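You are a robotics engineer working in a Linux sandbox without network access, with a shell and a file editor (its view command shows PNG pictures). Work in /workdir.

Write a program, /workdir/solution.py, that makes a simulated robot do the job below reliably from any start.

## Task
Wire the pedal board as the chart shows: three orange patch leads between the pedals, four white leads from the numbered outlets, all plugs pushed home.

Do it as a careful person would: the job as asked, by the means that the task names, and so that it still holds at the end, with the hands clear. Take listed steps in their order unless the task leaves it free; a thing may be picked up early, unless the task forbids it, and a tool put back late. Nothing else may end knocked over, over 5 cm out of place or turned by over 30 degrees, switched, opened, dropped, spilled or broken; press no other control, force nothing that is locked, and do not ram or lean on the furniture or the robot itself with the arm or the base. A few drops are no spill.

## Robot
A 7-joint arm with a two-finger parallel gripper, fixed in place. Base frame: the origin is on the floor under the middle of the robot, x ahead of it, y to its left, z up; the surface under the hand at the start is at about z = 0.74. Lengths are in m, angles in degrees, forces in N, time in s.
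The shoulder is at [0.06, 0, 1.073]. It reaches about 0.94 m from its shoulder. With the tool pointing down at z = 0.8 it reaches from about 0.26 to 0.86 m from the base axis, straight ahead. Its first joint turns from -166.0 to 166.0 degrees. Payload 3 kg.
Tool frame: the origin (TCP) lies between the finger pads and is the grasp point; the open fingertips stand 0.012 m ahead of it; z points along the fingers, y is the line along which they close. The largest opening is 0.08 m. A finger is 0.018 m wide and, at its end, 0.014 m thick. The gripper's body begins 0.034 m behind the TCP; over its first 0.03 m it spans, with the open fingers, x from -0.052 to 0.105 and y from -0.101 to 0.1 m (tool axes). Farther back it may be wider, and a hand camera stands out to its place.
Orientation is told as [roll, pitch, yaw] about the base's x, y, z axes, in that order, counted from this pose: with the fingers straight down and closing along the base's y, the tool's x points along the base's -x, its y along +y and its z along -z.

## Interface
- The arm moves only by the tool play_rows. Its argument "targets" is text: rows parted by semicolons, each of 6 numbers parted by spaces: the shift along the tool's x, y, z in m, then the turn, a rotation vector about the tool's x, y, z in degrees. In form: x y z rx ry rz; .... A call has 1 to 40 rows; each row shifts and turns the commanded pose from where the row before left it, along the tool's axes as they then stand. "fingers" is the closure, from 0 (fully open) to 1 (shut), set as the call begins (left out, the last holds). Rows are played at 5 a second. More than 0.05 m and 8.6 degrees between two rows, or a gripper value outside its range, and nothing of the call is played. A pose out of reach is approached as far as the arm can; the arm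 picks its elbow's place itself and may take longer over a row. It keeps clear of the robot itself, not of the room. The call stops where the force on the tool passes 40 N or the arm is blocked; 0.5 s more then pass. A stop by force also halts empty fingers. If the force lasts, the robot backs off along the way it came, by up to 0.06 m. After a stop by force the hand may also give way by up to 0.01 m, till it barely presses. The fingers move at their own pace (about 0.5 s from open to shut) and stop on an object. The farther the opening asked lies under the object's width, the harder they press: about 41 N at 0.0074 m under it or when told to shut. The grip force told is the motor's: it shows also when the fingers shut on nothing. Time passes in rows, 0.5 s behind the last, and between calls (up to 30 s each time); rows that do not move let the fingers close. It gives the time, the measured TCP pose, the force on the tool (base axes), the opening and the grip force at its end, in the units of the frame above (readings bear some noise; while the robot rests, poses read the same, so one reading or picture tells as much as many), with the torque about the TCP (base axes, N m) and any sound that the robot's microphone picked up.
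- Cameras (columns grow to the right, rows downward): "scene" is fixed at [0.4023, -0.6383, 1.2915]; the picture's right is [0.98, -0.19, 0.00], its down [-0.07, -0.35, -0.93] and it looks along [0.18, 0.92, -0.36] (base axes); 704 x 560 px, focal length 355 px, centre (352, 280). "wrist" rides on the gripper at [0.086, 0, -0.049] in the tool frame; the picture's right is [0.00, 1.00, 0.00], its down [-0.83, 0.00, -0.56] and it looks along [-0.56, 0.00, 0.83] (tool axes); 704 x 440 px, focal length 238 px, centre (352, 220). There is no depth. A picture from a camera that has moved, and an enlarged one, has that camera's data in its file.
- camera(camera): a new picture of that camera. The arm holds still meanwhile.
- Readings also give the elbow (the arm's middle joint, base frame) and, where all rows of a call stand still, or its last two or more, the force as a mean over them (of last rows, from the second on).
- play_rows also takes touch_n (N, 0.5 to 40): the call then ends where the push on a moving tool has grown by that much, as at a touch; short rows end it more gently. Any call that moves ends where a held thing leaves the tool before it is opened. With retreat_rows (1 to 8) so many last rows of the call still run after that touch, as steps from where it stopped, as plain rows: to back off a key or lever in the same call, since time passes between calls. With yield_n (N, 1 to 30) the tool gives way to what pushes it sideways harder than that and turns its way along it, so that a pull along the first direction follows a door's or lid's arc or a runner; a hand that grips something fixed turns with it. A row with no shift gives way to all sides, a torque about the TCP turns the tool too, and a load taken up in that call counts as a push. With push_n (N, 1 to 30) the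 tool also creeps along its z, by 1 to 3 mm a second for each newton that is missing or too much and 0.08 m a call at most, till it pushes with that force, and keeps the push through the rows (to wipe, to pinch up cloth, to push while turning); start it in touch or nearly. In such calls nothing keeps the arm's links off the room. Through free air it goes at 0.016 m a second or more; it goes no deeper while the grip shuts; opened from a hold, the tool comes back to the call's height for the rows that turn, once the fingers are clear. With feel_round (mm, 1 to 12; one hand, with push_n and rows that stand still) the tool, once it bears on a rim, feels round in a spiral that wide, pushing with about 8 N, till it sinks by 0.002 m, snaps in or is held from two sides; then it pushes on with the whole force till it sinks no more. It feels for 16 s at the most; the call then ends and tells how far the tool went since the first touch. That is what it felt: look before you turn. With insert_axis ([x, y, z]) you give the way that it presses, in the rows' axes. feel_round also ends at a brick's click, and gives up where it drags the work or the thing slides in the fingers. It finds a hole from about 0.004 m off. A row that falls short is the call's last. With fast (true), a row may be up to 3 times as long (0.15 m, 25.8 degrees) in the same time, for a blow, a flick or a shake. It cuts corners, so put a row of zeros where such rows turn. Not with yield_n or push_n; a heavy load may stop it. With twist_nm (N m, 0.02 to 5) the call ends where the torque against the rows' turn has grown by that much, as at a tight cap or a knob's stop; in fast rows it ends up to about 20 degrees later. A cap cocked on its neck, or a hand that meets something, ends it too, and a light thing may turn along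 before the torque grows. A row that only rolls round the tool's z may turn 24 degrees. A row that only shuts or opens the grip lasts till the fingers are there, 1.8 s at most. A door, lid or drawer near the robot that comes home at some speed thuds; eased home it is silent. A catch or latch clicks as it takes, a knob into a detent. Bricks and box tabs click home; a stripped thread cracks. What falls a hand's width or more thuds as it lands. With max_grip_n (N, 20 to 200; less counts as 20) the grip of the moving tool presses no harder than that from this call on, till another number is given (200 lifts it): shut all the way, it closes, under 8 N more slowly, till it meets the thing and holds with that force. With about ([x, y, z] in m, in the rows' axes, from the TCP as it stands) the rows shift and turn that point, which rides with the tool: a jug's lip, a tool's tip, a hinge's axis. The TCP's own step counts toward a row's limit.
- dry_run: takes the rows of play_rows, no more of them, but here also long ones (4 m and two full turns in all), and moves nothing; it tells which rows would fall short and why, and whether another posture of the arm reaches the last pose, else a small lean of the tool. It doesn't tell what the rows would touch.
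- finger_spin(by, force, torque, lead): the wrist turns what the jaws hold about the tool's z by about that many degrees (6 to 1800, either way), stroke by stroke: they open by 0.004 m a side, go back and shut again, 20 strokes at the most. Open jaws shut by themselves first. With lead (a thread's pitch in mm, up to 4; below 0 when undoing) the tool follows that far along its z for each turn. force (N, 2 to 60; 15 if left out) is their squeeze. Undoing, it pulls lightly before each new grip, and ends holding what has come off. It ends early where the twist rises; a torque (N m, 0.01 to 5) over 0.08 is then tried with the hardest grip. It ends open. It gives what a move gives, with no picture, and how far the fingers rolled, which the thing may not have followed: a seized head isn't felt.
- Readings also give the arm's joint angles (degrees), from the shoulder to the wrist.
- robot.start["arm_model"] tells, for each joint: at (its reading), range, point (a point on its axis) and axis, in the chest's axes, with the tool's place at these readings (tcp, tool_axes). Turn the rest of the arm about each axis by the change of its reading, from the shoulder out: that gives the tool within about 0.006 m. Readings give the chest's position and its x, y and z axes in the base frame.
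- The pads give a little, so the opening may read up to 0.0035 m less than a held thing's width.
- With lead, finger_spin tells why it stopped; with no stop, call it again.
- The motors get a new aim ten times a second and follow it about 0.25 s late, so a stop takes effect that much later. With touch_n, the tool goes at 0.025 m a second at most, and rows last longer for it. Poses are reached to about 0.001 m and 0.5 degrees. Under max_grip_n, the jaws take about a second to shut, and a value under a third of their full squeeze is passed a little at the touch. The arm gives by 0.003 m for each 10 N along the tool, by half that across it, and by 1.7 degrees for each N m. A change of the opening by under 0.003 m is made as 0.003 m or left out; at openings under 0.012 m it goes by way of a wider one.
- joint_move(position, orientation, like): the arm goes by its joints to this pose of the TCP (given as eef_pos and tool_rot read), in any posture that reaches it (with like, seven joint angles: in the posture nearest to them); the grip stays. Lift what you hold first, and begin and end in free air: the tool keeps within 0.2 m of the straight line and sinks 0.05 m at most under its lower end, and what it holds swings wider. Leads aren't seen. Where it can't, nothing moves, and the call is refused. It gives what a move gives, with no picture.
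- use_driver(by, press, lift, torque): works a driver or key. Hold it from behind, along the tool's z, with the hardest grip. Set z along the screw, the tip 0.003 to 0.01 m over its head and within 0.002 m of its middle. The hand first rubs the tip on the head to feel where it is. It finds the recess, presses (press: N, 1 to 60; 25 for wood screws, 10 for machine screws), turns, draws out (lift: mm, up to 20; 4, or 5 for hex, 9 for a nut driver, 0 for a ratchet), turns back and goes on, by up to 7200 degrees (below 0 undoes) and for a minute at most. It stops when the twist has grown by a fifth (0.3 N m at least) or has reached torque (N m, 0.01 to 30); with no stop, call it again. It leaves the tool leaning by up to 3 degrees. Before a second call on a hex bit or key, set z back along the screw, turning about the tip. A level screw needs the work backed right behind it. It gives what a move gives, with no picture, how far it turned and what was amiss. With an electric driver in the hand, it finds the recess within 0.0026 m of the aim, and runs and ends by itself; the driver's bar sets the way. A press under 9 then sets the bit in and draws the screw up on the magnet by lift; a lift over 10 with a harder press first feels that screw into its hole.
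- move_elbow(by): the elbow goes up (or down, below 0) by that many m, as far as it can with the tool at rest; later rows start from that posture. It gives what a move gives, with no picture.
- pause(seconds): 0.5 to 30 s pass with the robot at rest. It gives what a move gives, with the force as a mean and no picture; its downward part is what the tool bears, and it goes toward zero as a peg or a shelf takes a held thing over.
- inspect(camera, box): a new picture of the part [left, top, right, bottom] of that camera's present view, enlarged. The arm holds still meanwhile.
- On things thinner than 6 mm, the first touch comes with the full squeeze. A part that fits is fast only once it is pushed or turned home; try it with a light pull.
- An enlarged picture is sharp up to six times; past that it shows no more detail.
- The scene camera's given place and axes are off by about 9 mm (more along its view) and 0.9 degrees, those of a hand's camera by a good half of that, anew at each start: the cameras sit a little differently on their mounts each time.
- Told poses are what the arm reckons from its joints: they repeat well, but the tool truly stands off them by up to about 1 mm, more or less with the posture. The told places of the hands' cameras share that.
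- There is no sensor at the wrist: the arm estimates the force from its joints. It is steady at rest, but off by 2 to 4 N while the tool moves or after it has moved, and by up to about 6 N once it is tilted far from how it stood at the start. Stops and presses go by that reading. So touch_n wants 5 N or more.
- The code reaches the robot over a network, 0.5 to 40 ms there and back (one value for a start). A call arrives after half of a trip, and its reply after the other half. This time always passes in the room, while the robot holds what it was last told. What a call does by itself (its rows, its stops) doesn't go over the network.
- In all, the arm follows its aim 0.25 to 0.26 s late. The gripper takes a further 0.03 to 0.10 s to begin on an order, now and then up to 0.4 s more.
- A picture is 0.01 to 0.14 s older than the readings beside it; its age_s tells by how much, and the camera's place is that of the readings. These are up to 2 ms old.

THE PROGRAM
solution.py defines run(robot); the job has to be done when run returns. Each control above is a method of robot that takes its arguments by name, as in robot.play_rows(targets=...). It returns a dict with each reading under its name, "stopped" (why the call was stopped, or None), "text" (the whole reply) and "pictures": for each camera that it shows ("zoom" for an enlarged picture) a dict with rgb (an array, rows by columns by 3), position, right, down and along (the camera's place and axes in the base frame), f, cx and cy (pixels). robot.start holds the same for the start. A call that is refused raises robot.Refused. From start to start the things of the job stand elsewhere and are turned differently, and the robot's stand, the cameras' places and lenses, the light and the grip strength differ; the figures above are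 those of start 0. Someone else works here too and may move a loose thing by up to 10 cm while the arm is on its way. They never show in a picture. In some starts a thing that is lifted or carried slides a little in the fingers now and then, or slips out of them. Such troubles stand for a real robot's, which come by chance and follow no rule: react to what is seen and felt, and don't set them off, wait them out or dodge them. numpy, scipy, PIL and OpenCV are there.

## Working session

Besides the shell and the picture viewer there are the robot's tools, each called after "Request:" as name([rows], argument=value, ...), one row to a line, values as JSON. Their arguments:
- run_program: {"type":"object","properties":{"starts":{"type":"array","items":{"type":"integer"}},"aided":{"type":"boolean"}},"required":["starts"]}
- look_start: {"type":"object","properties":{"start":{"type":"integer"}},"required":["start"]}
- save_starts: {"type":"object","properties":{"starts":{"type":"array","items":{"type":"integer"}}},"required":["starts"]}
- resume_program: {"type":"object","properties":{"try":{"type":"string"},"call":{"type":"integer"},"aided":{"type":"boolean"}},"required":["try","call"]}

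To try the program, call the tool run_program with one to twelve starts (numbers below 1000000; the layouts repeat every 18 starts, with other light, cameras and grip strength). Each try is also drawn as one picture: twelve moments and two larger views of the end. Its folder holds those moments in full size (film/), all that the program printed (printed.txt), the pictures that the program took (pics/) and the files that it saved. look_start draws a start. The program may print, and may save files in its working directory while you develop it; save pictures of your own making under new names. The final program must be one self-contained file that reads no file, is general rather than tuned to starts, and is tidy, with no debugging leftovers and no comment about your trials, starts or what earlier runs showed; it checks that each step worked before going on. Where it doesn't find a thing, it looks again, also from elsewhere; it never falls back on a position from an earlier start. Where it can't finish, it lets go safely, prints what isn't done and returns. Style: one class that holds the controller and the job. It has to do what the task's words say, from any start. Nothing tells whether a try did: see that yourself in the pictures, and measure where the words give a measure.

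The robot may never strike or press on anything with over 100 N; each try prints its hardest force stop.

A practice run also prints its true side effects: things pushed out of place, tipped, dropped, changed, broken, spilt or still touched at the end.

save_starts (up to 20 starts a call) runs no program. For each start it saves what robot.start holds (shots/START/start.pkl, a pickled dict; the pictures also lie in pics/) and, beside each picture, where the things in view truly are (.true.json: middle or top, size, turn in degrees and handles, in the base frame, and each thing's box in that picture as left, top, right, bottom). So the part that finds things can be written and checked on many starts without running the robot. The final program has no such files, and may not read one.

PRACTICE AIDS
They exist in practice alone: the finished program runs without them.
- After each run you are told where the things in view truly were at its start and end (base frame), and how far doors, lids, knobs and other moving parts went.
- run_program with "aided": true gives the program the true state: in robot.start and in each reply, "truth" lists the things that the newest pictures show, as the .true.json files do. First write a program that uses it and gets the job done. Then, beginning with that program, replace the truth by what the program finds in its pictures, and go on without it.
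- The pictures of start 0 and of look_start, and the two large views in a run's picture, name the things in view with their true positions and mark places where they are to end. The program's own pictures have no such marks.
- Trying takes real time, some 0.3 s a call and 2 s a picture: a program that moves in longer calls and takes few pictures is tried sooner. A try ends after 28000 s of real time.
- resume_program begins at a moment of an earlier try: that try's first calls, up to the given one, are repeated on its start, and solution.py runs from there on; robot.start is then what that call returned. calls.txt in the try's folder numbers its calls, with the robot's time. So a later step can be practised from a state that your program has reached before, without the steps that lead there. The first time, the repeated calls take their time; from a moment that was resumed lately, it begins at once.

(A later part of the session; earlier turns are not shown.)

View /workdir/tmp/a.png

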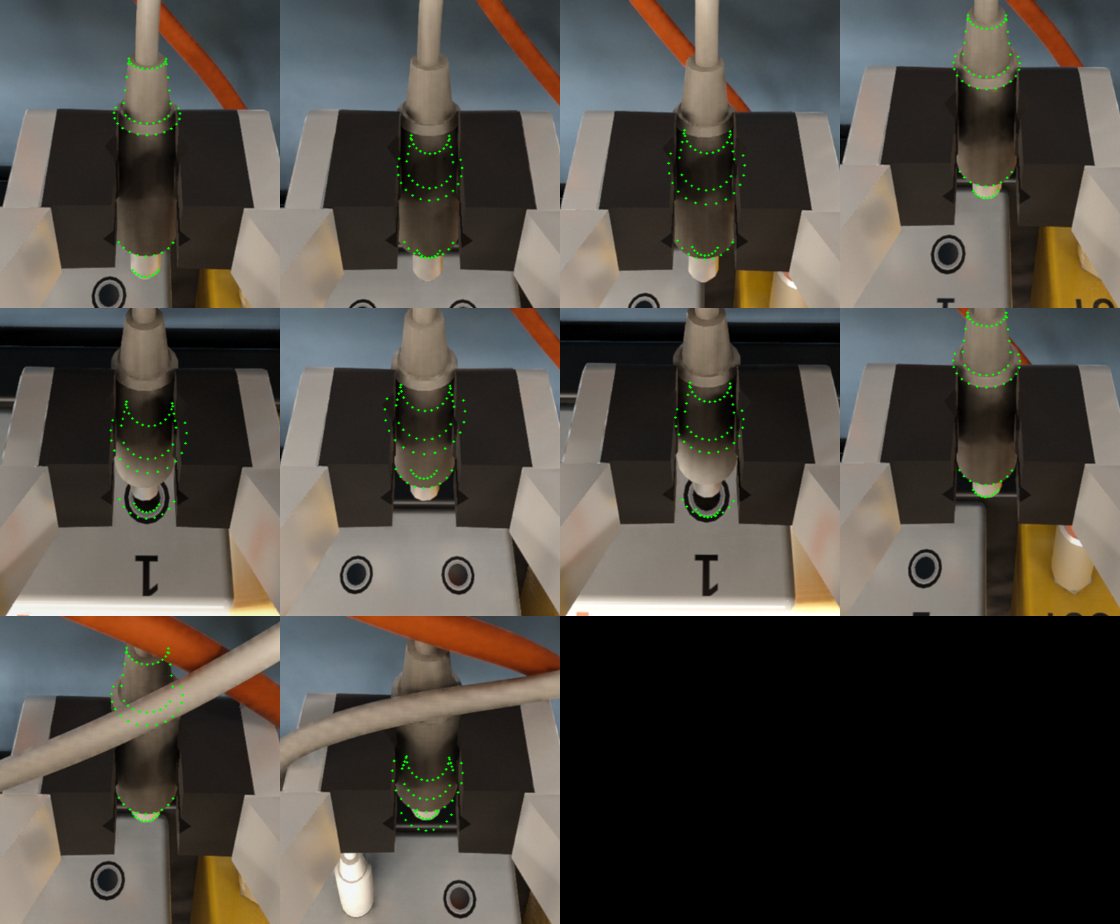

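```bash
cd /workdir && ls && ls src && wc -l core.py solution.py && cat mkdev.sh build.sh
```

```text
__pycache__
build.sh
core.py
dev.py
devjob.py
ed.py
exp1.py
geo.py
mkdev.sh
mont.py
off.py
overs.py
pics
runs
shots
solution.py
src
start0
tmp
00_head.py
10_arm.py
20_board.py
25_chart.py
30_fit.py
40_leads.py
50_grasp.py
60_plug.py
70_job.py
  1725 core.py
  1762 solution.py
  3487 total
#!/bin/bash
# self-contained program with logging
cd /workdir; ./build.sh
python3 - <<'PY'
c=open('core.py').read(); c=c[:c.index('\ndef run(robot):')].replace('MAX_SETBACKS = 30','MAX_SETBACKS = 16')
d=open('devjob.py').read().replace("; sys.path.insert(0,'/workdir')",'').replace('from core import *\nimport core\n','')
d=d[:d.index('    def restore(')]
open('solution.py','w').write(c+'\n'+d+'\n\ndef run(robot):\n    Dev(robot).run()\n')
PY
python3 -c "import solution"
#!/bin/bash
cd /workdir; cat src/[0-9]*.py > core.py; python3 -c "import core"
```

```bash
cd /workdir && sed -n 1,420p core.py
```

```text
"""Wire the pedal board as its chart shows.

The sockets serve as a target to place the board and to calibrate the wrist camera.  All later work is
done in the board's frame: its origin is on the bench under the middle of the row of sockets, x runs to
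the right along that row, y into the board and z up.  A heading of 0 points at the board.
"""
import collections
import functools
import itertools
from types import SimpleNamespace as Record

import cv2
import numpy as np
from scipy.optimize import least_squares
from scipy.spatial.transform import Rotation

UP = np.array([0.0, 0.0, 1.0])
INTO = np.array([0.0, 1.0, 0.0])
ALONG = np.array([1.0, 0.0, 0.0])

# The board (m).
BENCH_Z = 0.74
SOCKET_Z = 0.0432
PEDAL_TOP = 0.0665
BOARD_HALF = 0.31
PEDAL_X = (-0.240, -0.132, 0.132, 0.240)
SOCKET_X = np.array([-273, -240, -207, -165, -132, -99, -51, -17, 17, 51, 99, 132, 165, 207, 240, 273]) / 1000
SOCKET_NAMES = ("FUZZ IN", "FUZZ 9V", "FUZZ OUT", "DRIVE IN", "DRIVE 9V", "DRIVE OUT", "outlet 1", "outlet 2",
                "outlet 3", "outlet 4", "CHORUS IN", "CHORUS 9V", "CHORUS OUT", "ECHO IN", "ECHO 9V", "ECHO OUT")
SOCKET_KINDS = tuple("patch" if name.endswith(("IN", "OUT")) else "power" for name in SOCKET_NAMES)
SOCKETS = np.column_stack([SOCKET_X, np.zeros(16), np.full(16, SOCKET_Z)])
CHART_AT = np.array([0.0, 0.17, 0.1])
CHART_TILT = 25

# The plugs (m): half, tip and boot are lengths from the middle of the body; the others are radii.
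PLUGS = {"patch": Record(half=0.016, tip=0.046, boot=0.025, radius=0.0065, collar=0.0055, pin=0.0031, cord=0.0025),
         "power": Record(half=0.01325, tip=0.02275, boot=0.0225, radius=0.0055, collar=0.004, pin=0.0027, cord=0.0018)}
CORD_LENGTH = 0.36
STIFF_CORD = 0.018
SEATED_WITHIN = 0.0025
MAP_Z = 0.005

# The arm (m).
CAMERA_AT = np.array([0.086, 0.0, -0.049])
FINGER_AHEAD = 0.012
FINGER_HALF_WIDTH = 0.009
FINGER_THICK = 0.014
FULL_OPENING = 0.08
MAX_STRETCH = 0.695
WRIST_TURNS = (-195, 108)
LEANS = (-16, 36)
CARRY_Z = 0.075
SKIM = 0.014
PINCH = 0.014
OVERVIEW = np.array([0.0, -0.17, 0.4])
TOOL_DOWN = np.diag([-1.0, 1.0, -1.0])

MAX_SETBACKS = 30


def turn(axes, angles):
    return Rotation.from_euler(axes, angles, degrees=True).as_matrix()


def attitude(heading=0.0, lean=0.0, roll=0.0):
    """Tool axes in the board's frame: the camera trails the heading; lean points the fingers ahead."""
    return turn("ZYX", [heading, roll, lean]) @ turn("z", 90) @ TOOL_DOWN


def direction(heading):
    angle = np.radians(heading)
    return np.stack([-np.sin(angle), np.cos(angle), np.zeros_like(angle)], -1)


def heading_of(vector):
    return np.degrees(np.arctan2(-vector[..., 0], vector[..., 1]))


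def unit(vector):
    return vector / np.linalg.norm(vector, axis=-1, keepdims=True)


def grid(*ranges):
    return np.stack(np.meshgrid(*ranges, indexing="ij"), -1).reshape(-1, len(ranges))


def wrap(angle):
    return (angle + 180) % 360 - 180


def ramp(value, low, high):
    return np.clip((value - low) / (high - low), 0, 1)


def project(view, points):
    """Pixels of points in a view; what lies behind the camera lands far outside the picture."""
    local = (np.asarray(points) - view.at) @ view.axes
    depth = local[..., 2:]
    return np.where(depth > 0.01, local[..., :2] / np.maximum(depth, 0.01) * view.f + view.centre, -1e4)


def cast(view, pixels, point, normal):
    """Where the rays of pixels meet a plane."""
    pixels = np.asarray(pixels, float)
    rays = np.concatenate([(pixels - view.centre) / view.f, np.ones(pixels.shape[:-1] + (1,))], -1) @ view.axes.T
    return view.at + rays * (((point - view.at) @ normal) / (rays @ normal))[..., None]


def sample(image, pixels, outside=0):
    """Values of an image at fractional pixels of any shape."""
    flat = np.asarray(pixels, np.float32).reshape(-1, 2)
    count = len(flat)
    flat = np.pad(flat, ((0, -count % 1024), (0, 0))).reshape(-1, 1024, 2)
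    values = cv2.remap(image, flat, None, cv2.INTER_LINEAR, borderValue=(outside,) * 4)
    return values.reshape((-1,) + image.shape[2:])[:count].reshape(np.shape(pixels)[:-1] + image.shape[2:])


def rectify(view, image, corner, across, down, size, outside=0):
    """A view's image laid on a plane: pixel (column, row) is at corner + column * across + row * down."""
    lens = np.array([[view.f, 0, view.centre[0]], [0, view.f, view.centre[1]], [0, 0, 1]])
    plane = lens @ view.axes.T @ np.column_stack([across, down, corner - view.at])
    flat = cv2.warpPerspective(image, plane, size, flags=cv2.INTER_LINEAR | cv2.WARP_INVERSE_MAP,
                               borderValue=(outside,) * 4)
    depth = plane[2, 0] * np.arange(size[0]) + plane[2, 1] * np.arange(size[1])[:, None] + plane[2, 2]
    flat[depth < 0.01] = outside
    return flat


def peak(scores):
    """Fractional (column, row) and height of the maximum of a map; None if it lies on the rim."""
    row, column = np.unravel_index(scores.argmax(), scores.shape)
    if not (0 < row < scores.shape[0] - 1 and 0 < column < scores.shape[1] - 1):
        return None
    offsets = [0.5 * (a - c) / min(a - 2 * b + c, -1e-9)
               for a, b, c in (scores[row, column - 1:column + 2], scores[row - 1:row + 2, column])]
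    return np.array([column, row]) + offsets, scores[row, column]


class PedalBoardJob:
    """Holds the controller, the perception and the job."""

    def __init__(self, robot):
        self.robot = robot
        self.reading = robot.start
        self.board = np.array([0.0, 0.0, BENCH_Z, 0.0])
        self.mount = np.zeros(6)
        self.aim = self.measured_in_base()
        self.wires, self.leads, self.bench, self.names = [], [], None, None
        self.filled, self.home, self.traced, self.source = set(), set(), set(), None
        self.arches, self.wary, self.snapped = {}, False, False
        self.attempts, self.setbacks = collections.Counter(), 0
        self.shoulder = np.array(robot.start["chest position"]) + robot.start["arm_model"]["point"][0]

    # ------------------------------------------------------------------ moving

    def to_board(self, position, axes, board=None):
        board = self.board if board is None else board
        spin = turn("z", board[3])
        return (position - board[:3]) @ spin, spin.T @ axes

    def measured_in_base(self):
        return np.array(self.reading["eef_pos"]), turn("xyz", self.reading["tool_rot"]) @ TOOL_DOWN

    def pose(self):
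        return self.to_board(*self.measured_in_base())

    def aimed(self):
        return self.to_board(*self.aim)

    def force(self):
        return np.array(self.reading["contact_force"]) @ turn("z", self.board[3])

    def wrist_turn(self, position, heading):
        """About what the last joint reads when the hand has a heading at a place."""
        return wrap(heading_of(position - self.to_board(self.shoulder, np.eye(3))[0]) - heading + 45) - 45

    def turn_cost(self, position, heading):
        """What it costs to bring the last joint near the end of its range."""
        angle = self.wrist_turn(position, heading)
        spare = min(angle - WRIST_TURNS[0], WRIST_TURNS[1] - angle)
        return max(30 - spare, 0) / 10 if spare > 0 else np.inf

    def rows_through(self, poses, step):
        position, axes = self.aimed()
        rows = []
        for goal, goal_axes in poses:
            spin = Rotation.from_matrix(axes.T @ goal_axes).as_rotvec()
            twist = self.wrist_turn(goal, heading_of(-goal_axes[:, 0])) - self.wrist_turn(position, heading_of(-axes[:, 0]))
            if abs(spin[2]) > 0.5 and abs(twist - np.degrees(spin[2])) > 180:
                spin -= 2 * np.pi * unit(spin)
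            count = int(max(np.linalg.norm(goal - position) / step, np.degrees(np.linalg.norm(spin)) / 8.4)) + 1
            for _ in range(count):
                rows.append(np.r_[(goal - position) @ axes / count, np.degrees(spin) / count])
                axes = axes @ Rotation.from_rotvec(spin / count).as_matrix()
            position = goal
        return rows

    def play(self, rows, goal, opening=None, **options):
        """Plays rows that end at the goal pose and tells whether they ran through."""
        if opening is not None:
            options["fingers"] = float(np.clip(1 - opening / FULL_OPENING, 0, 1))
        for first in range(0, len(rows), 40):
            text = "; ".join(" ".join(f"{value:.6f}" for value in row) for row in rows[first:first + 40])
            self.reading = self.robot.play_rows(targets=text, **options)
            reply = self.reading["text"]
            self.snapped |= "snap" in reply
            cut_short = bool(self.reading["stopped"]) or "out of reach" in reply
            if cut_short:
                break
        spin = turn("z", self.board[3])
        begin, self.aim = self.aim[0], (spin @ goal[0] + self.board[:3], spin @ goal[1])
        if "on the row's line" in reply:
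            line = self.aim[0] - begin
            share = (self.measured_in_base()[0] - begin) @ line / max(line @ line, 1e-12)
            self.aim = begin + share * line, self.aim[1]
        elif cut_short or "commanded pose is now" in reply:
            self.aim = self.measured_in_base()
        return not cut_short

    def move(self, *poses, step=0.048, **options):
        return self.play(self.rows_through(poses, step), poses[-1], **options)

    def travel(self, *poses, step=0.048, **options):
        """Moves through free air and comes to rest; an offset that is left then is taken into the aim."""
        arrived = self.play(self.rows_through(poses, step) + [np.zeros(6)], poses[-1], **options)
        position, axes = self.measured_in_base()
        if np.linalg.norm(self.force()) < 9 and (np.linalg.norm(position - self.aim[0]) > 0.0012
                                                 or np.linalg.norm(axes - self.aim[1]) > 0.02):
            self.aim = position, axes
        return arrived

    def ease(self, *poses):
        """Moves through free air, but by touch while a seated lead may have caught on the hand; tells whether none pulls."""
        if not self.wary:
            return self.travel(*poses, step=0.04)
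        return all(any(self.move(pose, touch_n=6) for _ in range(3)) for pose in poses) and self.travel(poses[-1])

    def set_opening(self, opening):
        return self.play([np.zeros(6)], self.aimed(), opening=opening)

    # ------------------------------------------------------------------ pictures

    def view_of(self, picture, board=None, mount=None):
        """A picture with its camera's place in the board's frame, set right by the mount's calibration."""
        mount = self.mount if mount is None else mount
        told = Rotation.from_matrix(np.column_stack([picture["right"], picture["down"], picture["along"]]))
        at, axes = self.to_board(picture["position"] + told.apply(mount[:3]),
                                 (told * Rotation.from_rotvec(mount[3:])).as_matrix(), board)
        return Record(rgb=np.ascontiguousarray(picture["rgb"]), at=at, axes=axes, f=picture["f"],
                      centre=np.array([picture["cx"], picture["cy"]]) - 0.5, picture=picture)

    def shoot(self, box=None):
        if box is None:
            return self.view_of(self.robot.camera(camera="wrist")["pictures"]["wrist"])
        return self.view_of(self.robot.inspect(camera="wrist", box=[int(v) for v in box])["pictures"]["zoom"])

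    # ------------------------------------------------------------------ finding the board

    @staticmethod
    def pedal_colours(rgb):
        """How red, yellow, blue and green each pixel is, with the picture's colour cast taken out."""
        image = cv2.GaussianBlur(rgb, (0, 0), 0.8).astype(np.float32)
        pixels = image[::4, ::4].reshape(-1, 3)
        light, top = pixels.mean(1), pixels.max(1)
        pale = (light > np.percentile(light, 60)) & (top < 250) & (pixels.min(1) > 0.55 * top)
        if pale.sum() > 50:
            image /= np.median(pixels[pale] / light[pale, None], 0)
        r, g, b = cv2.split(image + 6)
        return cv2.merge([ramp(r / np.maximum(g, b), 1.6, 2.2) * ramp(b / g, 0.6, 0.8),
                          ramp(np.minimum(r, 1.25 * g) / b, 1.7, 2.3) * ramp(g / r, 0.62, 0.72),
                          ramp(b / r, 1.9, 2.6) * ramp(b / g, 1.3, 1.5),
                          ramp(g / np.maximum(r, b), 1.2, 1.45)])

    def place_by_colours(self, views):
        """Moves the board's frame to the best row of red, yellow, blue and green; tells whether there is one."""
        reach, cell = 1.1, 0.008
        side = int(2 * reach / cell)
        corner = np.array([-reach, -reach, SOCKET_Z])
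        colours = np.max([rectify(view, self.pedal_colours(view.rgb), corner, cell * ALONG, cell * INTO, (side, side))
                          for view in views], 0)
        colours = cv2.split(cv2.GaussianBlur(colours, (0, 0), 0.028 / cell) + np.float32(0.03))
        best = (-1.0,)
        for spin in range(0, 360, 4):
            match = 1.0
            for colour, x in zip(colours, PEDAL_X):
                shift = turn("z", spin) @ [x, 0.042, 0] / cell
                match = match * cv2.warpAffine(colour, np.array([[1, 0, -shift[0]], [0, 1, -shift[1]]]), (side, side))
            row, column = np.unravel_index(match.argmax(), match.shape)
            best = max(best, (match[row, column] ** 0.25, column * cell - reach, row * cell - reach, spin))
        if best[0] > 0.4:
            self.shift_board(best[1], best[2], 0, best[3])
        return best[0] > 0.4

    def place_by_pedals(self, view):
        """Moves the board's frame to where the pedals' outlines fit their colours in a view; tells whether they do."""
        colours = cv2.split(cv2.morphologyEx(self.pedal_colours(view.rgb), cv2.MORPH_CLOSE, np.ones((9, 9))))
        across, deep = np.linspace(-0.042, 0.042, 4), np.linspace(0.005, 0.106, 4)
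        inside = np.vstack([grid(across, deep, [PEDAL_TOP]), grid(across, [0], [0.031])])
        best = np.zeros(3)
        for step, count, blur in ((0.012, 12, 5), (0.003, 5, 2), (0.001, 3, 1.5)):
            offsets = best + grid(*[np.arange(-count, count + 1)] * 3) * [step, step, step / 0.24]
            shift, spin = offsets[:, :1] + 1j * offsets[:, 1:2], np.exp(1j * offsets[:, 2:])
            match = 0
            for colour, x in zip(colours, PEDAL_X):
                outside = np.vstack([grid(across, [0.118], [PEDAL_TOP]), grid(across, [0], [0.015]),
                                     grid([0.054 * np.sign(x)], deep, [PEDAL_TOP])])
                for points, sign in ((inside, 1), (outside, -1)):
                    flat = shift + spin * (x + points[:, 0] + 1j * points[:, 1])
                    spots = np.stack(np.broadcast_arrays(flat.real, flat.imag, points[:, 2]), -1)
                    match = match + sign * sample(cv2.GaussianBlur(colour, (0, 0), blur), project(view, spots)).mean(1) / 4
            best = offsets[match.argmax()]
        if match.max() > 0.25:
            self.shift_board(best[0], best[1], 0, np.degrees(best[2]))
        return match.max() > 0.25

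    def shift_board(self, x, y, z, spin):
        self.board = self.board + np.r_[turn("z", self.board[3]) @ [x, y, z], spin]

    @staticmethod
    def socket_match(face, kind, cell, blur):
        """Correlation of a rectified face with the rings of a socket, for each pixel as the middle."""
        half = int(0.0052 / cell)
        radius = np.hypot(*np.mgrid[-2 * half:2 * half + 1, -2 * half:2 * half + 1]) * cell
        if kind == "patch":
            rings = np.select([radius < 0.0033, radius < 0.0062], [0.1, 1.0], 0.5)
        else:
            rings = np.select([radius < 0.0029, radius < 0.0042, radius < 0.0056], [0.1, 1.0, 0.1], 0.7)
        rings = cv2.GaussianBlur(rings.astype(np.float32), (0, 0), blur / cell)[half:-half, half:-half]
        disc = (radius[half:-half, half:-half] <= 0.0052).astype(np.float32)
        rings = (rings - np.average(rings, weights=disc)) * disc
        grey = face.min(2).astype(np.float32)
        mean = cv2.filter2D(grey, -1, disc / disc.sum())
        spread = np.maximum(cv2.filter2D(grey * grey, -1, disc / disc.sum()) - mean * mean, 0) + 9
        return cv2.filter2D(grey, -1, rings / np.linalg.norm(rings)) / np.sqrt(spread * disc.sum())

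    def place_by_sockets(self, view):
        """Moves the board's frame to where the whole row of sockets fits a view; returns the mean match."""
        cell, corner = 0.0006, np.array([-0.33, 0, SOCKET_Z + 0.05])
        face = rectify(view, view.rgb, corner, cell * ALONG, -cell * UP, (1100, 166))
        maps = {kind: cv2.dilate(self.socket_match(face, kind, cell, 0.0009), np.ones((3, 3)))
                for kind in ("patch", "power")}
        best = (-1.0,)
        y, z, x = np.meshgrid(np.arange(-0.03, 0.031, 0.002), np.arange(-0.008, 0.009, 0.004),
                              np.arange(-0.016, 0.017, 0.001))
        shifts = np.column_stack([x.ravel(), y.ravel(), z.ravel()])
        for spin in np.arange(-5, 5.1, 0.4):
            match = 0
            for socket, kind in zip(SOCKETS @ turn("z", spin).T, SOCKET_KINDS):
                rays = socket + shifts - view.at
                spots = view.at - corner - rays * (view.at[1] / rays[:, 1:2])
                match = match + sample(maps[kind], spots[:, [0, 2]] * [1 / cell, -1 / cell]) / 16
            best = max(best, (match.max(), *shifts[match.argmax()], spin))
        if best[0] > 0.5:
            self.shift_board(*best[1:])
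        return best[0]

    def spot_socket(self, view, index, within):
        """The pixel of an empty socket's middle, if it shows within that distance of where it is expected."""
        pixel = project(view, SOCKETS[index])
        grain = np.linalg.norm(SOCKETS[index] - view.at) / view.f
        if grain > 0.0017 or (pixel < 12).any() or (pixel > np.array(view.rgb.shape[1::-1]) - 12).any():
            return None
        cell = 0.00025
        rim, half = int(0.0055 / cell), int((within + 0.0055) / cell)
        corner = SOCKETS[index] + half * cell * (UP - ALONG)
        face = rectify(view, view.rgb, corner, cell * ALONG, -cell * UP, (2 * half + 1,) * 2)
        found = peak(self.socket_match(face, SOCKET_KINDS[index], cell, 0.0003 + 0.4 * grain)[rim:-rim, rim:-rim])
        if found is None or found[1] < 0.62:
            return None
        column, row = (found[0] + rim) * cell
        return project(view, corner + column * ALONG - row * UP)

    def adjust(self, pictures, within):
        """Fits the board's place and the camera's mount to the sockets; returns their number and the misfit."""
        sightings = []
        for picture in pictures:
            view = self.view_of(picture)
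            spots = {index: self.spot_socket(view, index, within) for index in range(16)}
            spots = {index: pixel for index, pixel in spots.items() if pixel is not None}
            if spots:
                sightings.append((picture, SOCKETS[list(spots)], np.array(list(spots.values()))))
        count = sum(len(points) for _, points, _ in sightings)
        if count < 6:
            return count, np.inf

        def misfit(values):
            parts = [(project(self.view_of(picture, values[:4], values[4:]), points) - pixels).ravel()
                     * 240 / picture["f"] for picture, points, pixels in sightings]
            priors = np.r_[(values[2] - BENCH_Z) / 0.004, values[4:7] / 0.006, values[7:] / 0.01]
            return np.concatenate(parts + [0.15 * priors])

        fit = least_squares(misfit, np.r_[self.board, self.mount], loss="soft_l1", f_scale=0.3,
                            x_scale=[0.001] * 3 + [0.1] + [0.001] * 6, max_nfev=30)
        self.board, self.mount = fit.x[:4], fit.x[4:]
        return count, np.median(np.abs(fit.fun[:2 * count]))

    def spot_board(self):
        """Places the board roughly by its colours, looking about with the hand until they show."""
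        pictures = self.robot.start["pictures"]
        position, axes = self.aimed()
        for swing in (None, 25, -25, 50, -50, -75, -100):
            if swing is not None:
                spin = turn("z", swing)
                self.move((spin @ position * [1, 1, 0] + 0.36 * UP, spin @ axes))
                pictures = {name: self.robot.camera(camera=name)["pictures"][name] for name in ("wrist", "scene")}
            if self.place_by_colours([self.view_of(picture) for picture in pictures.values()]):
                return True
        return False

    def survey_board(self):
        """Places the board exactly and calibrates the camera from views that are turned against each other."""
        if not self.spot_board():
            return False
        self.look_down(OVERVIEW, -22, opening=0.02)
        above = self.shoot().picture
        self.place_by_pedals(self.view_of(above))
        for back, height in ((0.18, 0.17), (0.16, 0.15), (0.2, 0.2)):
            self.travel((np.array([0, -back, height]), attitude(0, 15)), opening=FULL_OPENING)
            picture = self.shoot().picture
            if self.place_by_sockets(self.view_of(picture)) > 0.5 and self.adjust([picture], 0.003)[1] < 0.4:
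```

```bash
cd /workdir && sed -n 420,860p core.py
```

```text
            if self.place_by_sockets(self.view_of(picture)) > 0.5 and self.adjust([picture], 0.003)[1] < 0.4:
                break
        else:
            return False
        pictures = [picture]
        for x, y, z, heading, lean, roll in ((-0.07, -0.11, 0.12, -32, 14, -10), (0, -0.09, 0.17, 0, -18, 0),
                                             (0.07, -0.11, 0.12, 32, 14, 10), (0, -0.12, 0.12, 0, 0, 0)):
            self.travel((np.array([x, y, z]), attitude(heading, lean, roll)))
            self.travel(self.aimed())
            pictures.append(self.shoot_at(SOCKETS[7:9].mean(0), 1.7).picture)
            self.adjust(pictures, 0.007)
        count, misfit = self.adjust(pictures, 0.002)
        self.names = [self.name_patch(self.view_of(above), x, 0) for x in PEDAL_X[::3]]
        return count >= 24 and misfit < 0.3

    @staticmethod
    def name_patch(view, x, margin):
        """The part of a pedal's top that bears its name, with a margin of some millimetres."""
        corner = np.array([x - 0.042 - margin / 1000, 0.034 + margin / 1000, PEDAL_TOP])
        patch = rectify(view, view.rgb, corner, 0.0005 * ALONG, -0.0005 * INTO, (168 + 4 * margin, 64 + 4 * margin))
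        return cv2.GaussianBlur(patch.astype(np.float32), (0, 0), 1.5)

    def name_shifts(self, view):
        """How far the names of the two outer pedals lie from their places; None if they don't show near them."""
        shifts = []
        for x, name in zip(PEDAL_X[::3], self.names):
            found = peak(cv2.matchTemplate(self.name_patch(view, x, 20), name, cv2.TM_CCOEFF_NORMED))
            if found is None or found[1] < 0.6:
                return None
            shifts.append((found[0] - 40) * [0.0005, -0.0005])
        return np.array(shifts)

    def follow_board(self, picture):
        """Moves the board's frame along with the board in a picture from above; tells whether it has stayed."""
        shifts = self.name_shifts(self.view_of(picture))
        if shifts is not None and np.abs(shifts).max() < 0.0028:
            return True
        if shifts is None:
            self.place_by_pedals(self.view_of(picture))
        for _ in range(2):
            shifts = self.name_shifts(self.view_of(picture))
            if shifts is not None:
                self.shift_board(*shifts.mean(0), 0, np.degrees((shifts[1, 1] - shifts[0, 1]) / (2 * PEDAL_X[3])))
        return False

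    def shoot_at(self, point, zoom):
        """An enlarged picture round a point."""
        lens = self.robot.start["pictures"]["wrist"]
        size = np.array(lens["rgb"].shape[1::-1])
        view = self.hand_view(*self.pose())
        half = size / zoom / 2
        middle = np.clip(project(view, point), half, size - half)
        return self.shoot(np.r_[middle - half, middle + half].round())

    def hand_view(self, position, axes):
        """The wrist camera's whole view, without a picture, for a pose of the tool."""
        lens = self.robot.start["pictures"]["wrist"]
        told = turn("y", -34.2) @ turn("z", 90)
        return Record(at=position + axes @ (CAMERA_AT + told @ self.mount[:3]), f=lens["f"],
                      axes=axes @ told @ Rotation.from_rotvec(self.mount[3:]).as_matrix(),
                      centre=np.array([lens["cx"], lens["cy"]]) - 0.5)


    # ------------------------------------------------------------------ reading the chart

    @staticmethod
    def chart_dots(sheet):
        """The pixels of the sockets' dots on the rectified chart, under its four coloured boxes; None if they don't show."""
        image = cv2.GaussianBlur(sheet, (0, 0), 1).astype(np.float32)
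        paper = np.percentile(image[100:460, 250:870].reshape(-1, 3), 70, axis=0)
        hue, saturation, value = cv2.split(cv2.cvtColor(image / np.float32(paper), cv2.COLOR_RGB2HSV))
        candidates = []
        for middle, within in ((0, 14), (48, 20), (215, 35), (130, 40)):
            mask = ((np.abs(wrap(hue - middle)) < within) & (saturation > 0.25)).astype(np.uint8)
            mask = cv2.morphologyEx(cv2.morphologyEx(mask, cv2.MORPH_CLOSE, np.ones((19, 7))), cv2.MORPH_OPEN, np.ones((13, 13)))
            candidates.append([(left + width / 2, top) for left, top, width, height, area
                               in cv2.connectedComponentsWithStats(mask)[2][1:] if area > 2000 and width < 180 and height < 180])
        darkness = 1 - cv2.GaussianBlur(value, (0, 0), 3)
        changes = grid(np.arange(-10, 11, 2), np.arange(50, 170, 2), np.arange(-40, 41, 8), np.arange(-96, 97, 8))
        for tops in itertools.product(*candidates):
            run, middle = np.polyfit(PEDAL_X, tops, 1)
            if run[0] > 700 and (np.abs(middle + np.outer(PEDAL_X, run) - tops) < [12, 40]).all():
                rows = (middle + changes[:, :2])[:, None] + SOCKET_X[:, None] * (run + changes[:, 2:])[:, None]
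                return rows[sample(darkness, rows).mean(1).argmax()]
        return None

    @staticmethod
    def joined_dots(dots, kind, own, ink):
        """The pairs of dots of a kind from which lines of their own ink drop equally far and are joined by ink."""
        corners = {}
        for index in range(16):
            drops = dots[index] + np.arange(12, 320)[:, None] * grid(np.linspace(-0.09, 0.09, 13), [1])[:, None]
            depths = np.array([np.convolve(line, np.ones(10))[9:].argmin() for line in sample(own, drops)])
            if SOCKET_KINDS[index] == kind and depths.max() > 25:
                corners[index] = drops[depths > depths.max() - 5, depths.max() - 14].mean(0)
        return [(one, other) for one, other in itertools.combinations(corners, 2)
                if abs(corners[one][1] - dots[one, 1] - corners[other][1] + dots[other, 1]) < 16
                and sample(ink, np.linspace(corners[one], corners[other], 300))[10:-10].all()]

    def chart_wires(self, view):
        """The pairs of sockets that the chart's lines join; None unless they make three patch and four power wires."""
        cell, down = 0.0005, turn("x", -CHART_TILT) @ -UP
        sheet = rectify(view, view.rgb, CHART_AT - 0.28 * ALONG - 0.2 * down, cell * ALONG, cell * down, (1120, 560))
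        dots = self.chart_dots(sheet)
        if dots is None:
            return None
        image = np.log(cv2.GaussianBlur(sheet, (0, 0), 1).astype(np.float32) + 8)
        red, _, blue = cv2.split(cv2.morphologyEx(image, cv2.MORPH_BLACKHAT, np.ones((25, 25))))
        for tint, shade in ((0.45, 0.2), (0.35, 0.12), (0.3, 0.07), (0.6, 0.3)):
            orange = (blue - red > tint).astype(np.uint8)
            outlined = (red > shade).astype(np.uint8) & ~cv2.dilate(orange, np.ones((5, 5)))
            orange, outlined = (cv2.dilate(ink, np.ones((15, 13))) for ink in (orange, outlined))
            patch, power = (self.joined_dots(dots, kind, own, orange | outlined)
                            for kind, own in (("patch", orange), ("power", outlined)))
            if (len(patch), len(power)) == (3, 4) and len(set(np.ravel(patch + power))) == 14:
                return patch + power
        return None

    def read_chart(self):
        """Reads the wires off the chart, from one place after another until two readings agree."""
        readings = []
        for x, y, z in ((0, -0.05, 0.33), (0.04, -0.03, 0.3), (-0.04, -0.03, 0.3), (0, 0, 0.36), (0, -0.1, 0.27)):
            self.travel((np.array([x, y, z]), attitude(0, 38)), opening=0.02)
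            wires = self.chart_wires(self.shoot_at(CHART_AT + [0, 0.02, 0.04], 1.8))
            if wires is not None and wires in readings:
                self.wires = wires
                return True
            readings.append(wires)
        self.wires = next(filter(None, readings), [])
        return bool(self.wires)
    # ------------------------------------------------------------------ a plug's exact pose

    @staticmethod
    def outline(kind, held):
        """Edge points of a plug and their tangents, as (along, toward the eye, sideways), with weights."""
        shape = PLUGS[kind]
        edge = shape.half - 0.001
        points, tangents, weights = [], [], []
        for along, radius, span, weight in ((-shape.boot, 0.003, 90, 0.7), (-shape.half, shape.collar, 60, 0.9),
                                            (-edge, shape.radius, 105, 1.0), (edge, shape.radius, 60, 1.6),
                                            (shape.tip - 0.0025, shape.pin, 60, 0.3)):
            for angle in np.radians(np.arange(-span, span + 1, 15)):
                points.append([along, radius * np.cos(angle), radius * np.sin(angle)])
                tangents.append([0, -np.sin(angle), np.cos(angle)])
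                weights.append(weight)
        for begin, end, count, weight in (((-shape.boot, 0.003), (-shape.half, 0.004), 4, 1.0),
                                          ((-edge, shape.radius), (edge, shape.radius), 0 if held else 10, 1.0),
                                          ((0.026, shape.pin), (0.043, shape.pin), 4 if kind == "patch" else 0, 0.5)):
            run = np.subtract(end, begin)
            for share, side in itertools.product(np.linspace(0.1, 0.9, count), (-1, 1)):
                along, radius = begin + share * run
                points.append([along, 0, side * radius])
                tangents.append([run[0], 0, side * run[1]])
                weights.append(weight)
        return np.array(points), unit(np.array(tangents)), np.array(weights) / np.sum(weights)

    @staticmethod
    def edge_field(view, grain):
        """Edges of a picture as doubled-angle vectors, of a length near one wherever an edge is distinct."""
        image = cv2.GaussianBlur(np.log(view.rgb.astype(np.float32) + 12), (0, 0), grain)
        gx, gy = (cv2.Sobel(image, -1, *order, scale=grain / 8) for order in ((1, 0), (0, 1)))
        xx, yy, xy = (gx * gx).sum(2), (gy * gy).sum(2), (gx * gy).sum(2)
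        strength = np.sqrt(xx + yy) + 1e-6
        scale = strength * (strength + 0.04)
        return cv2.merge([(yy - xx) / scale, -2 * xy / scale])

    def outline_match(self, view, field, outline, places, axes):
        """How well each of many poses of a plug lies on the edges of a view."""
        points, tangents, weights = outline
        sideways = unit(np.cross(axes, view.at - places))
        frames = np.stack([axes, np.cross(sideways, axes), sideways], 1)
        spots = places[:, None] + points @ frames
        pixels = project(view, spots)
        dx, dy = np.moveaxis(project(view, spots + 0.0005 * tangents @ frames) - pixels, -1, 0)
        edges = sample(field, pixels)
        return ((edges[..., 0] * (dx * dx - dy * dy) + edges[..., 1] * 2 * dx * dy) / (dx * dx + dy * dy + 1e-9)) @ weights

    def fit_outline(self, views, kind, pose_of, spread, held=False):
        """Searches, coarse to fine, the offsets for which pose_of lays a plug on the edges; gives them and the match."""
        outline = self.outline(kind, held)
        middle = pose_of(np.zeros((1, len(spread))))[0][0]
        scales = [view.f / np.linalg.norm(middle - view.at) for view in views]
        fields = [self.edge_field(view, max(0.00012 * scale, 0.9)) for view, scale in zip(views, scales)]
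        random = np.random.default_rng(0)
        offsets = random.normal(size=(4000, len(spread))) * spread
        offsets[0] = 0
        for blur in (0.0005, 0.0004, 0.0003, 0.0002, 0.00015, 0.0001, 0.0001, 0.0001, 0.0001):
            places, axes = pose_of(offsets)
            match = np.mean([self.outline_match(view, cv2.GaussianBlur(field, (0, 0), blur * scale), outline, places, axes)
                             for view, field, scale in zip(views, fields, scales)], 0)
            order = np.argsort(0.003 * np.square(offsets / spread).sum(1) - match)[:30]
            best, score = offsets[order], match[order[0]]
            parents = best[random.integers(30, size=(3, 500))]
            jitter = random.normal(size=parents[0].shape) * np.array(spread) * blur / 0.005
            offsets = np.vstack([best, parents[0] + 0.6 * (parents[1] - parents[2]) + jitter])
        return best[:8].mean(0), score

    def fit_lying(self, views, plug):
        """A plug's pose from close views, starting from a rough one in the first.  Cords may raise it or tip it."""
        sight = views[0].at - plug.at

        def pose_of(offsets):
            pitch = np.radians(offsets[:, 4:])
            places = plug.at + offsets[:, :3] @ [ALONG, INTO, sight / sight[2]]
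            return places, direction(plug.heading + offsets[:, 3]) * np.cos(pitch) + UP * np.sin(pitch)

        offsets, match = self.fit_outline(views, plug.kind, pose_of, (0.0012, 0.0012, 0.002, 2.5, 4))
        if match < 0.45:
            raised, better = self.fit_outline(views, plug.kind, pose_of, (0.002, 0.002, 0.007, 5, 18))
            if better > match + 0.05:
                offsets, match = raised, better
        return Record(kind=plug.kind, at=pose_of(offsets[None])[0][0], heading=plug.heading + offsets[3], pitch=offsets[4],
                      match=match, cord=plug.cord)

    def fit_held(self, view, held, spread):
        """Where a plug sits between the fingers: its middle in the tool's frame and the lean that levels it."""
        position, axes = self.pose()
        view = Record(**{**vars(view), "at": (view.at - position) @ axes, "axes": axes.T @ view.axes})

        def pose_of(offsets):
            lean = np.radians(held.lean + offsets[:, 3])
            return held.at + offsets[:, :3], np.column_stack([-np.cos(lean), np.zeros_like(lean), np.sin(lean)])

        offsets, match = self.fit_outline([view], held.kind, pose_of, spread, held=True)
        return Record(kind=held.kind, at=held.at + offsets[:3], lean=held.lean + offsets[3], match=match)

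    def fit_seated(self, view, index):
        """How far the plug in a socket stands out from its home; None if no plug shows there."""
        plug = self.seated(index)
        pin = PLUGS[plug.kind].tip - PLUGS[plug.kind].half

        def pose_of(offsets):
            out = np.clip(0.002 + offsets[:, :1], -0.008, pin)
            axes = unit(INTO + np.radians(offsets[:, 3:]) @ [ALONG, UP] * (1 + 3 * np.maximum(out, 0) / pin))
            return SOCKETS[index] + offsets[:, 1:3] @ [ALONG, UP] - (out + PLUGS[plug.kind].half) * axes, axes

        offsets, match = self.fit_outline([view], plug.kind, pose_of, (pin / 3, 0.001, 0.0002, 0.7, 0.7))
        return 0.002 + offsets[0] if match > 0.4 else None

    # ------------------------------------------------------------------ finding the leads

    @staticmethod
    def map_bench(views, middle, size, cell):
        """Lays views of one pose on the bench and tells for each cell how orange, pale and covered it is."""
        corner = np.array([middle[0] - size[0] / 2, middle[1] + size[1] / 2, MAP_Z])
        cells = (int(size[0] / cell), int(size[1] / cell))
        image = seen = None
        for view in views:
            layer = rectify(view, view.rgb.astype(np.float32) + 8, corner, cell * ALONG, -cell * INTO, cells)
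            inside = cv2.erode((layer.min(2) >= 8).astype(np.uint8), np.ones((3, 3))) > 0
            if image is None:
                image, seen = layer, inside
            elif (inside & seen).any():
                image[inside] = layer[inside] * np.median(image[inside & seen] / layer[inside & seen], 0)
                seen |= inside
        x, y = corner[0] + cell * np.arange(cells[0]), corner[1] - cell * np.arange(cells[1])[:, None]
        seen &= y < -0.012
        inner = seen & (np.abs(x) < BOARD_HALF - 0.02) & (y > -0.23)
        inner = inner if inner.sum() > 0.1 * seen.sum() else seen
        red, green, blue = cv2.split(np.log(cv2.GaussianBlur(np.maximum(image, 8), (0, 0), 0.7)))
        local, plain, bare = [], seen, seen
        for layer, within in ((red - blue, 0.09), (green - blue, 0.07), (np.minimum(red, blue), 0.9)):
            layer = np.where(seen, layer - np.median(layer[inner]), 0).astype(np.float32)
            steps = np.clip(128.5 + 100 * layer, 0, 255).astype(np.uint8)
            level = (cv2.medianBlur(steps, int(0.025 / cell) * 2 + 1) - np.float32(128)) / 100
            local.append(layer - level)
            plain, bare = plain & (np.abs(level) < within), bare & (np.abs(layer) < within)
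        _, parts = cv2.connectedComponents(plain.astype(np.uint8))
        bare = bare & (parts == np.bincount(parts[plain & inner], minlength=1).argmax()) & (np.abs(local[2]) < 0.15)
        bare = cv2.morphologyEx(bare.astype(np.uint8), cv2.MORPH_OPEN, np.ones((int(0.012 / cell),) * 2))
        top = np.zeros(seen.shape, np.uint8)
        if bare.any():
            cv2.fillConvexPoly(top, cv2.convexHull(cv2.findNonZero(bare)), 1)
        orange, pale = ramp(local[0], 0.45, 0.8), ramp(local[2], 0.1, 0.34)
        covered = np.maximum(ramp(local[0], 0.06, 0.15), pale)
        return Record(corner=corner, cell=cell, eye=views[0].at, image=image, seen=seen.astype(np.float32), top=top > 0,
                      orange=orange, pale=pale, covered=covered, metal=(covered * (1 - orange) + pale) / 2,
                      wired={kind: np.zeros_like(pale) for kind in PLUGS})

    @staticmethod
    def on_map(bench, layer, points, outside=0):
        return sample(layer, (points[..., :2] - bench.corner[:2]) * [1, -1] / bench.cell, outside)

    def on_top(self, points):
        """Which of some points lie over the bench."""
        return self.on_map(self.bench, self.bench.top.view(np.uint8), points) > 0

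    @staticmethod
    def draw_on_map(bench, layer, line, value, width):
        cells = ((line[:, :2] - bench.corner[:2]) * [1, -1] / bench.cell * 16).round().astype(np.int32)
        cv2.polylines(layer, [cells], False, value, round(width / bench.cell), shift=4)

    @staticmethod
    def seen_at(bench, point):
        """Where a raised point shows on a map."""
        return bench.eye + (point - bench.eye) * (bench.eye[2] - MAP_Z) / (bench.eye[2] - point[..., 2:])

    def plug_match(self, bench, kind, poses):
        """How much the map looks like a plug at each pose (x, y, heading), 0 to 1."""
        along = direction(poses[:, 2])[:, None, :2]
        across = along[..., ::-1] * [1, -1]

        def share(layer, lengthwise, sideways):
            spots = grid(lengthwise, sideways) / 1000
            return self.on_map(bench, layer, poses[:, None, :2] + spots[:, :1] * along + spots[:, 1:] * across).mean(1)

        if kind == "patch":
            parts = ((3, share(bench.metal, np.linspace(-14, 14, 6), [-5, -2, 2, 5])),
                     (3, share(bench.orange, [-28, -24, -21, -18], [-1.5, 1.5])),
                     (1.5, share(np.maximum(bench.covered, 0.3), [20, 26, 32, 38, 43], [-1.2, 1.2])),
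                     (1, 1 - share(bench.pale, [19, 23], [-5.5, 5.5])),
                     (1, 1 - share(bench.orange, [-13, -10], [-2, 2])),
                     (1, 1 - share(bench.covered, np.linspace(-14, 14, 4), [-9.5, 9.5]) * 0.8))
        else:
            parts = ((6, share(bench.pale, np.linspace(-11, 11, 5), [-4.2, -1.5, 1.5, 4.2])),
                     (3, share(bench.pale, [-31, -27, -23, -19, -16], [-0.6, 0.6])),
                     (2.5, 1 - share(bench.pale, [16.5, 19, 26], [-3, 0, 3])),
                     (1, 1 - share(bench.pale, [-27, -23], [-5.5, 5.5])),
                     (1, 1 - share(bench.pale, np.linspace(-11, 11, 4), [-8.5, 8.5]) * 0.8))
        return np.exp(sum(weight * np.log(0.05 + 0.95 * part) for weight, part in parts) / 5)

    def find_plugs(self, bench, kinds):
        """The plugs of some kinds that lie on a map, best first."""
        stride = int(0.002 / bench.cell)
        blobs = bench.top & (cv2.GaussianBlur(bench.covered, (0, 0), 0.003 / bench.cell) > 0.75) & (
            cv2.GaussianBlur(bench.pale, (0, 0), 0.006 / bench.cell) > 0.25)
        spots = np.argwhere(blobs[::stride, ::stride])[:, ::-1] * [1, -1] * stride * bench.cell + bench.corner[:2]
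        if not len(spots):
            return []
        found = []
        nudges = grid(*[np.linspace(-0.002, 0.002, 9)] * 2, np.linspace(-6, 6, 9))
        for kind in kinds:
            headings = np.arange(-180, 180, 10)
            match = np.array([self.plug_match(bench, kind, np.column_stack([spots, np.full(len(spots), heading)]))
                              for heading in headings])
            poses, match = np.column_stack([spots, headings[match.argmax(0)]]), match.max(0)
            while match.max() > 0.15:
                near = poses[match.argmax()] + nudges
                fine = self.plug_match(bench, kind, near)
                x, y, heading = near[fine > 0.97 * fine.max()].mean(0)
                found.append(Record(kind=kind, at=np.array([x, y, PLUGS[kind].radius]), heading=wrap(heading), pitch=0.0,
                                    match=fine.max(), socket=None))
                match[np.linalg.norm(spots - poses[match.argmax(), :2], axis=1) < 0.009] = 0
        plugs = []
        boots = [Record(at=self.seen_at(bench, SOCKETS[index] - 0.035 * INTO), heading=0.0) for index in self.filled]
        for plug in sorted(found, key=lambda plug: -plug.match):
            rivals = [other for other in plugs if self.overlap(plug, other)]
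            if any(other.kind == plug.kind for other in rivals) or (
                    plug.match < 0.7 and any(self.overlap(plug, boot) for boot in boots)):
                continue
            plug.match *= 0.7 if rivals else 1
            if plug.match > 0.3:
                plugs.append(plug)
        return sorted(plugs, key=lambda plug: -plug.match)

    @staticmethod
    def overlap(one, other):
        lines = [plug.at[:2] + np.linspace(-0.012, 0.012, 7)[:, None] * direction(plug.heading)[:2] for plug in (one, other)]
        return np.linalg.norm(lines[0][:, None] - lines[1], axis=2).min() < 0.006

    def cord_end(self, bench, plug):
        """Where a plug's cord begins on a map, and the heading in which it leaves."""
        point = self.seen_at(bench, plug.at - PLUGS[plug.kind].boot * direction(plug.heading))
        return np.array([point[0], point[1], plug.heading + 180])

    def trace_cord(self, bench, kind, begin, ends=(), length=CORD_LENGTH):
        """Follows a cord for its length; gives the cost and the trail to each of the ends and, last, to anywhere."""
        own = bench.orange if kind == "patch" else bench.pale
        support = cv2.GaussianBlur(own, (0, 0), 0.0008 / bench.cell) + 0.25 * bench.covered * (1 - own) + 0.2 * (1 - bench.seen)
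        toll = 0.6 * bench.wired[kind] - np.log(np.clip(support, 0.03, 0.8) / 0.8).astype(np.float32)
        step, turns = 0.005, np.array([-45, -30, -19, -11, -5, 0, 5, 11, 19, 30, 45])
        ends = np.reshape(ends, (-1, 3))
        trails = (begin + grid([-0.002, 0, 0.002], [-0.002, 0, 0.002], [-10, 0, 10]))[:, None]
        costs, best = np.zeros(len(trails)), [Record(cost=np.inf)] * (len(ends) + 1)
        for run in np.arange(step, length + 0.04, step):
            headings = (trails[:, -1, 2:] + turns).ravel()
            stride = step * direction(headings)[:, :2]
            places = np.repeat(trails[:, -1, :2], len(turns), 0) + stride
            costs = (costs[:, None] + (turns / 20) ** 2).ravel() + 0.5 * (
                self.on_map(bench, toll, places, 1.4) + self.on_map(bench, toll, places - stride / 2, 1.4))
            states = np.column_stack([places, headings])
            order = np.argsort(costs)
            keys = np.round(states[order] / [0.002, 0.002, 12]).astype(np.int64) % [1000, 1000, 30] @ [30000, 30, 1]
            order = order[np.sort(np.unique(keys, return_index=True)[1])[:250]]
            states, costs = states[order], costs[order]
            trails = np.concatenate([trails[order // len(turns)], states[:, None]], 1)
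            if run > length - 0.06:
                miss = np.square((states[:, None, :2] - ends[:, :2]) / 0.005).sum(2)
                miss += np.square(wrap(states[:, 2:] + 180 - ends[:, 2]) / 30)
                totals = costs + np.pad(miss.T, ((0, 1), (0, 0))) + ((run - length) / 0.015) ** 2
                best = [Record(cost=total.min(), trail=trails[total.argmin()]) if total.min() < old.cost else old
                        for old, total in zip(best, totals)]
        return best

    def pair_plugs(self, bench, kind, plugs):
        """Pairs loose plugs, and those of half-made wires, by their cords and by how they were paired before.
        A plug without a partner gets an unseen one where its cord seems to end."""
        wires = [wire for wire in self.wires if SOCKET_KINDS[wire[0]] == kind and not self.filled.issuperset(wire)]
        ends = [self.seated(index) for wire in wires for index in wire if index in self.filled]
        fixed = len(ends)
        ends += [plug for plug in plugs if plug.kind == kind][:2 * len(wires) - fixed + 3]
        if not ends:
            return []
        starts = np.array([self.cord_end(bench, plug) for plug in ends])
        traces = [self.trace_cord(bench, kind, start, starts) for start in starts]
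        lengths = np.array([[trace.cost for trace in row] for row in traces])
        before = np.array([next((number for number, lead in enumerate(self.leads) for end in lead.ends if end.match > 0
                                 and end.kind == kind and np.linalg.norm(end.at - plug.at) < 0.012), np.nan) for plug in ends])
        doubts = np.array([-12 * np.log(min(plug.match / 0.8, 1)) for plug in ends])
        both, apart = doubts + doubts[:, None], np.abs(before - before[:, None])
        costs = np.minimum(np.minimum(lengths[:, :-1], lengths[:, :-1].T), (48 if len(wires) == 1 else 70) + 4 * both)
        costs += both + 6 * (apart > 0.5) - 6 * (apart < 0.5)
        costs[:fixed, :fixed] = np.inf
        costs[np.linalg.norm(starts[:, None, :2] - starts[:, :2], axis=2) > CORD_LENGTH] = np.inf
        singles = np.where(np.arange(len(ends)) < fixed, np.minimum(40 + 0.6 * lengths[:, -1], 56),
                           44 + 3 * doubts + 0.3 * lengths[:, -1])

        @functools.cache
        def cheapest(left, count):
            if count == 0 or not left:
                return 62 * count, ()
            first, rest = left[0], left[1:]
            options = [cheapest(rest, count)] if first >= fixed else []
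            for second in rest + (-1,):
                cost, pairs = cheapest(tuple(other for other in rest if other != second), count - 1)
                options.append((cost + (singles[first] if second < 0 else costs[first, second]), pairs + ((first, second),)))
            return min(options)

        leads = []
        for first, second in cheapest(tuple(range(len(ends))), len(wires))[1]:
            if second >= 0 and lengths[second, first] < lengths[first, second]:
                first, second = second, first
            plug, trace = ends[first], traces[first][second]
            x, y, heading = trace.trail[-1]
            other = ends[second] if second >= 0 else Record(
                kind=kind, at=np.array([x, y, PLUGS[kind].radius]) + PLUGS[kind].boot * direction(heading),
                heading=wrap(heading), pitch=0.0, match=0.0, socket=None)
            plug.cord, other.cord = trace.trail, trace.trail[::-1] + [0, 0, 180]
            if trace.cost > 40:
                plug.cord = traces[first][-1].trail
                other.cord = traces[second][-1].trail if second >= 0 else other.cord
```

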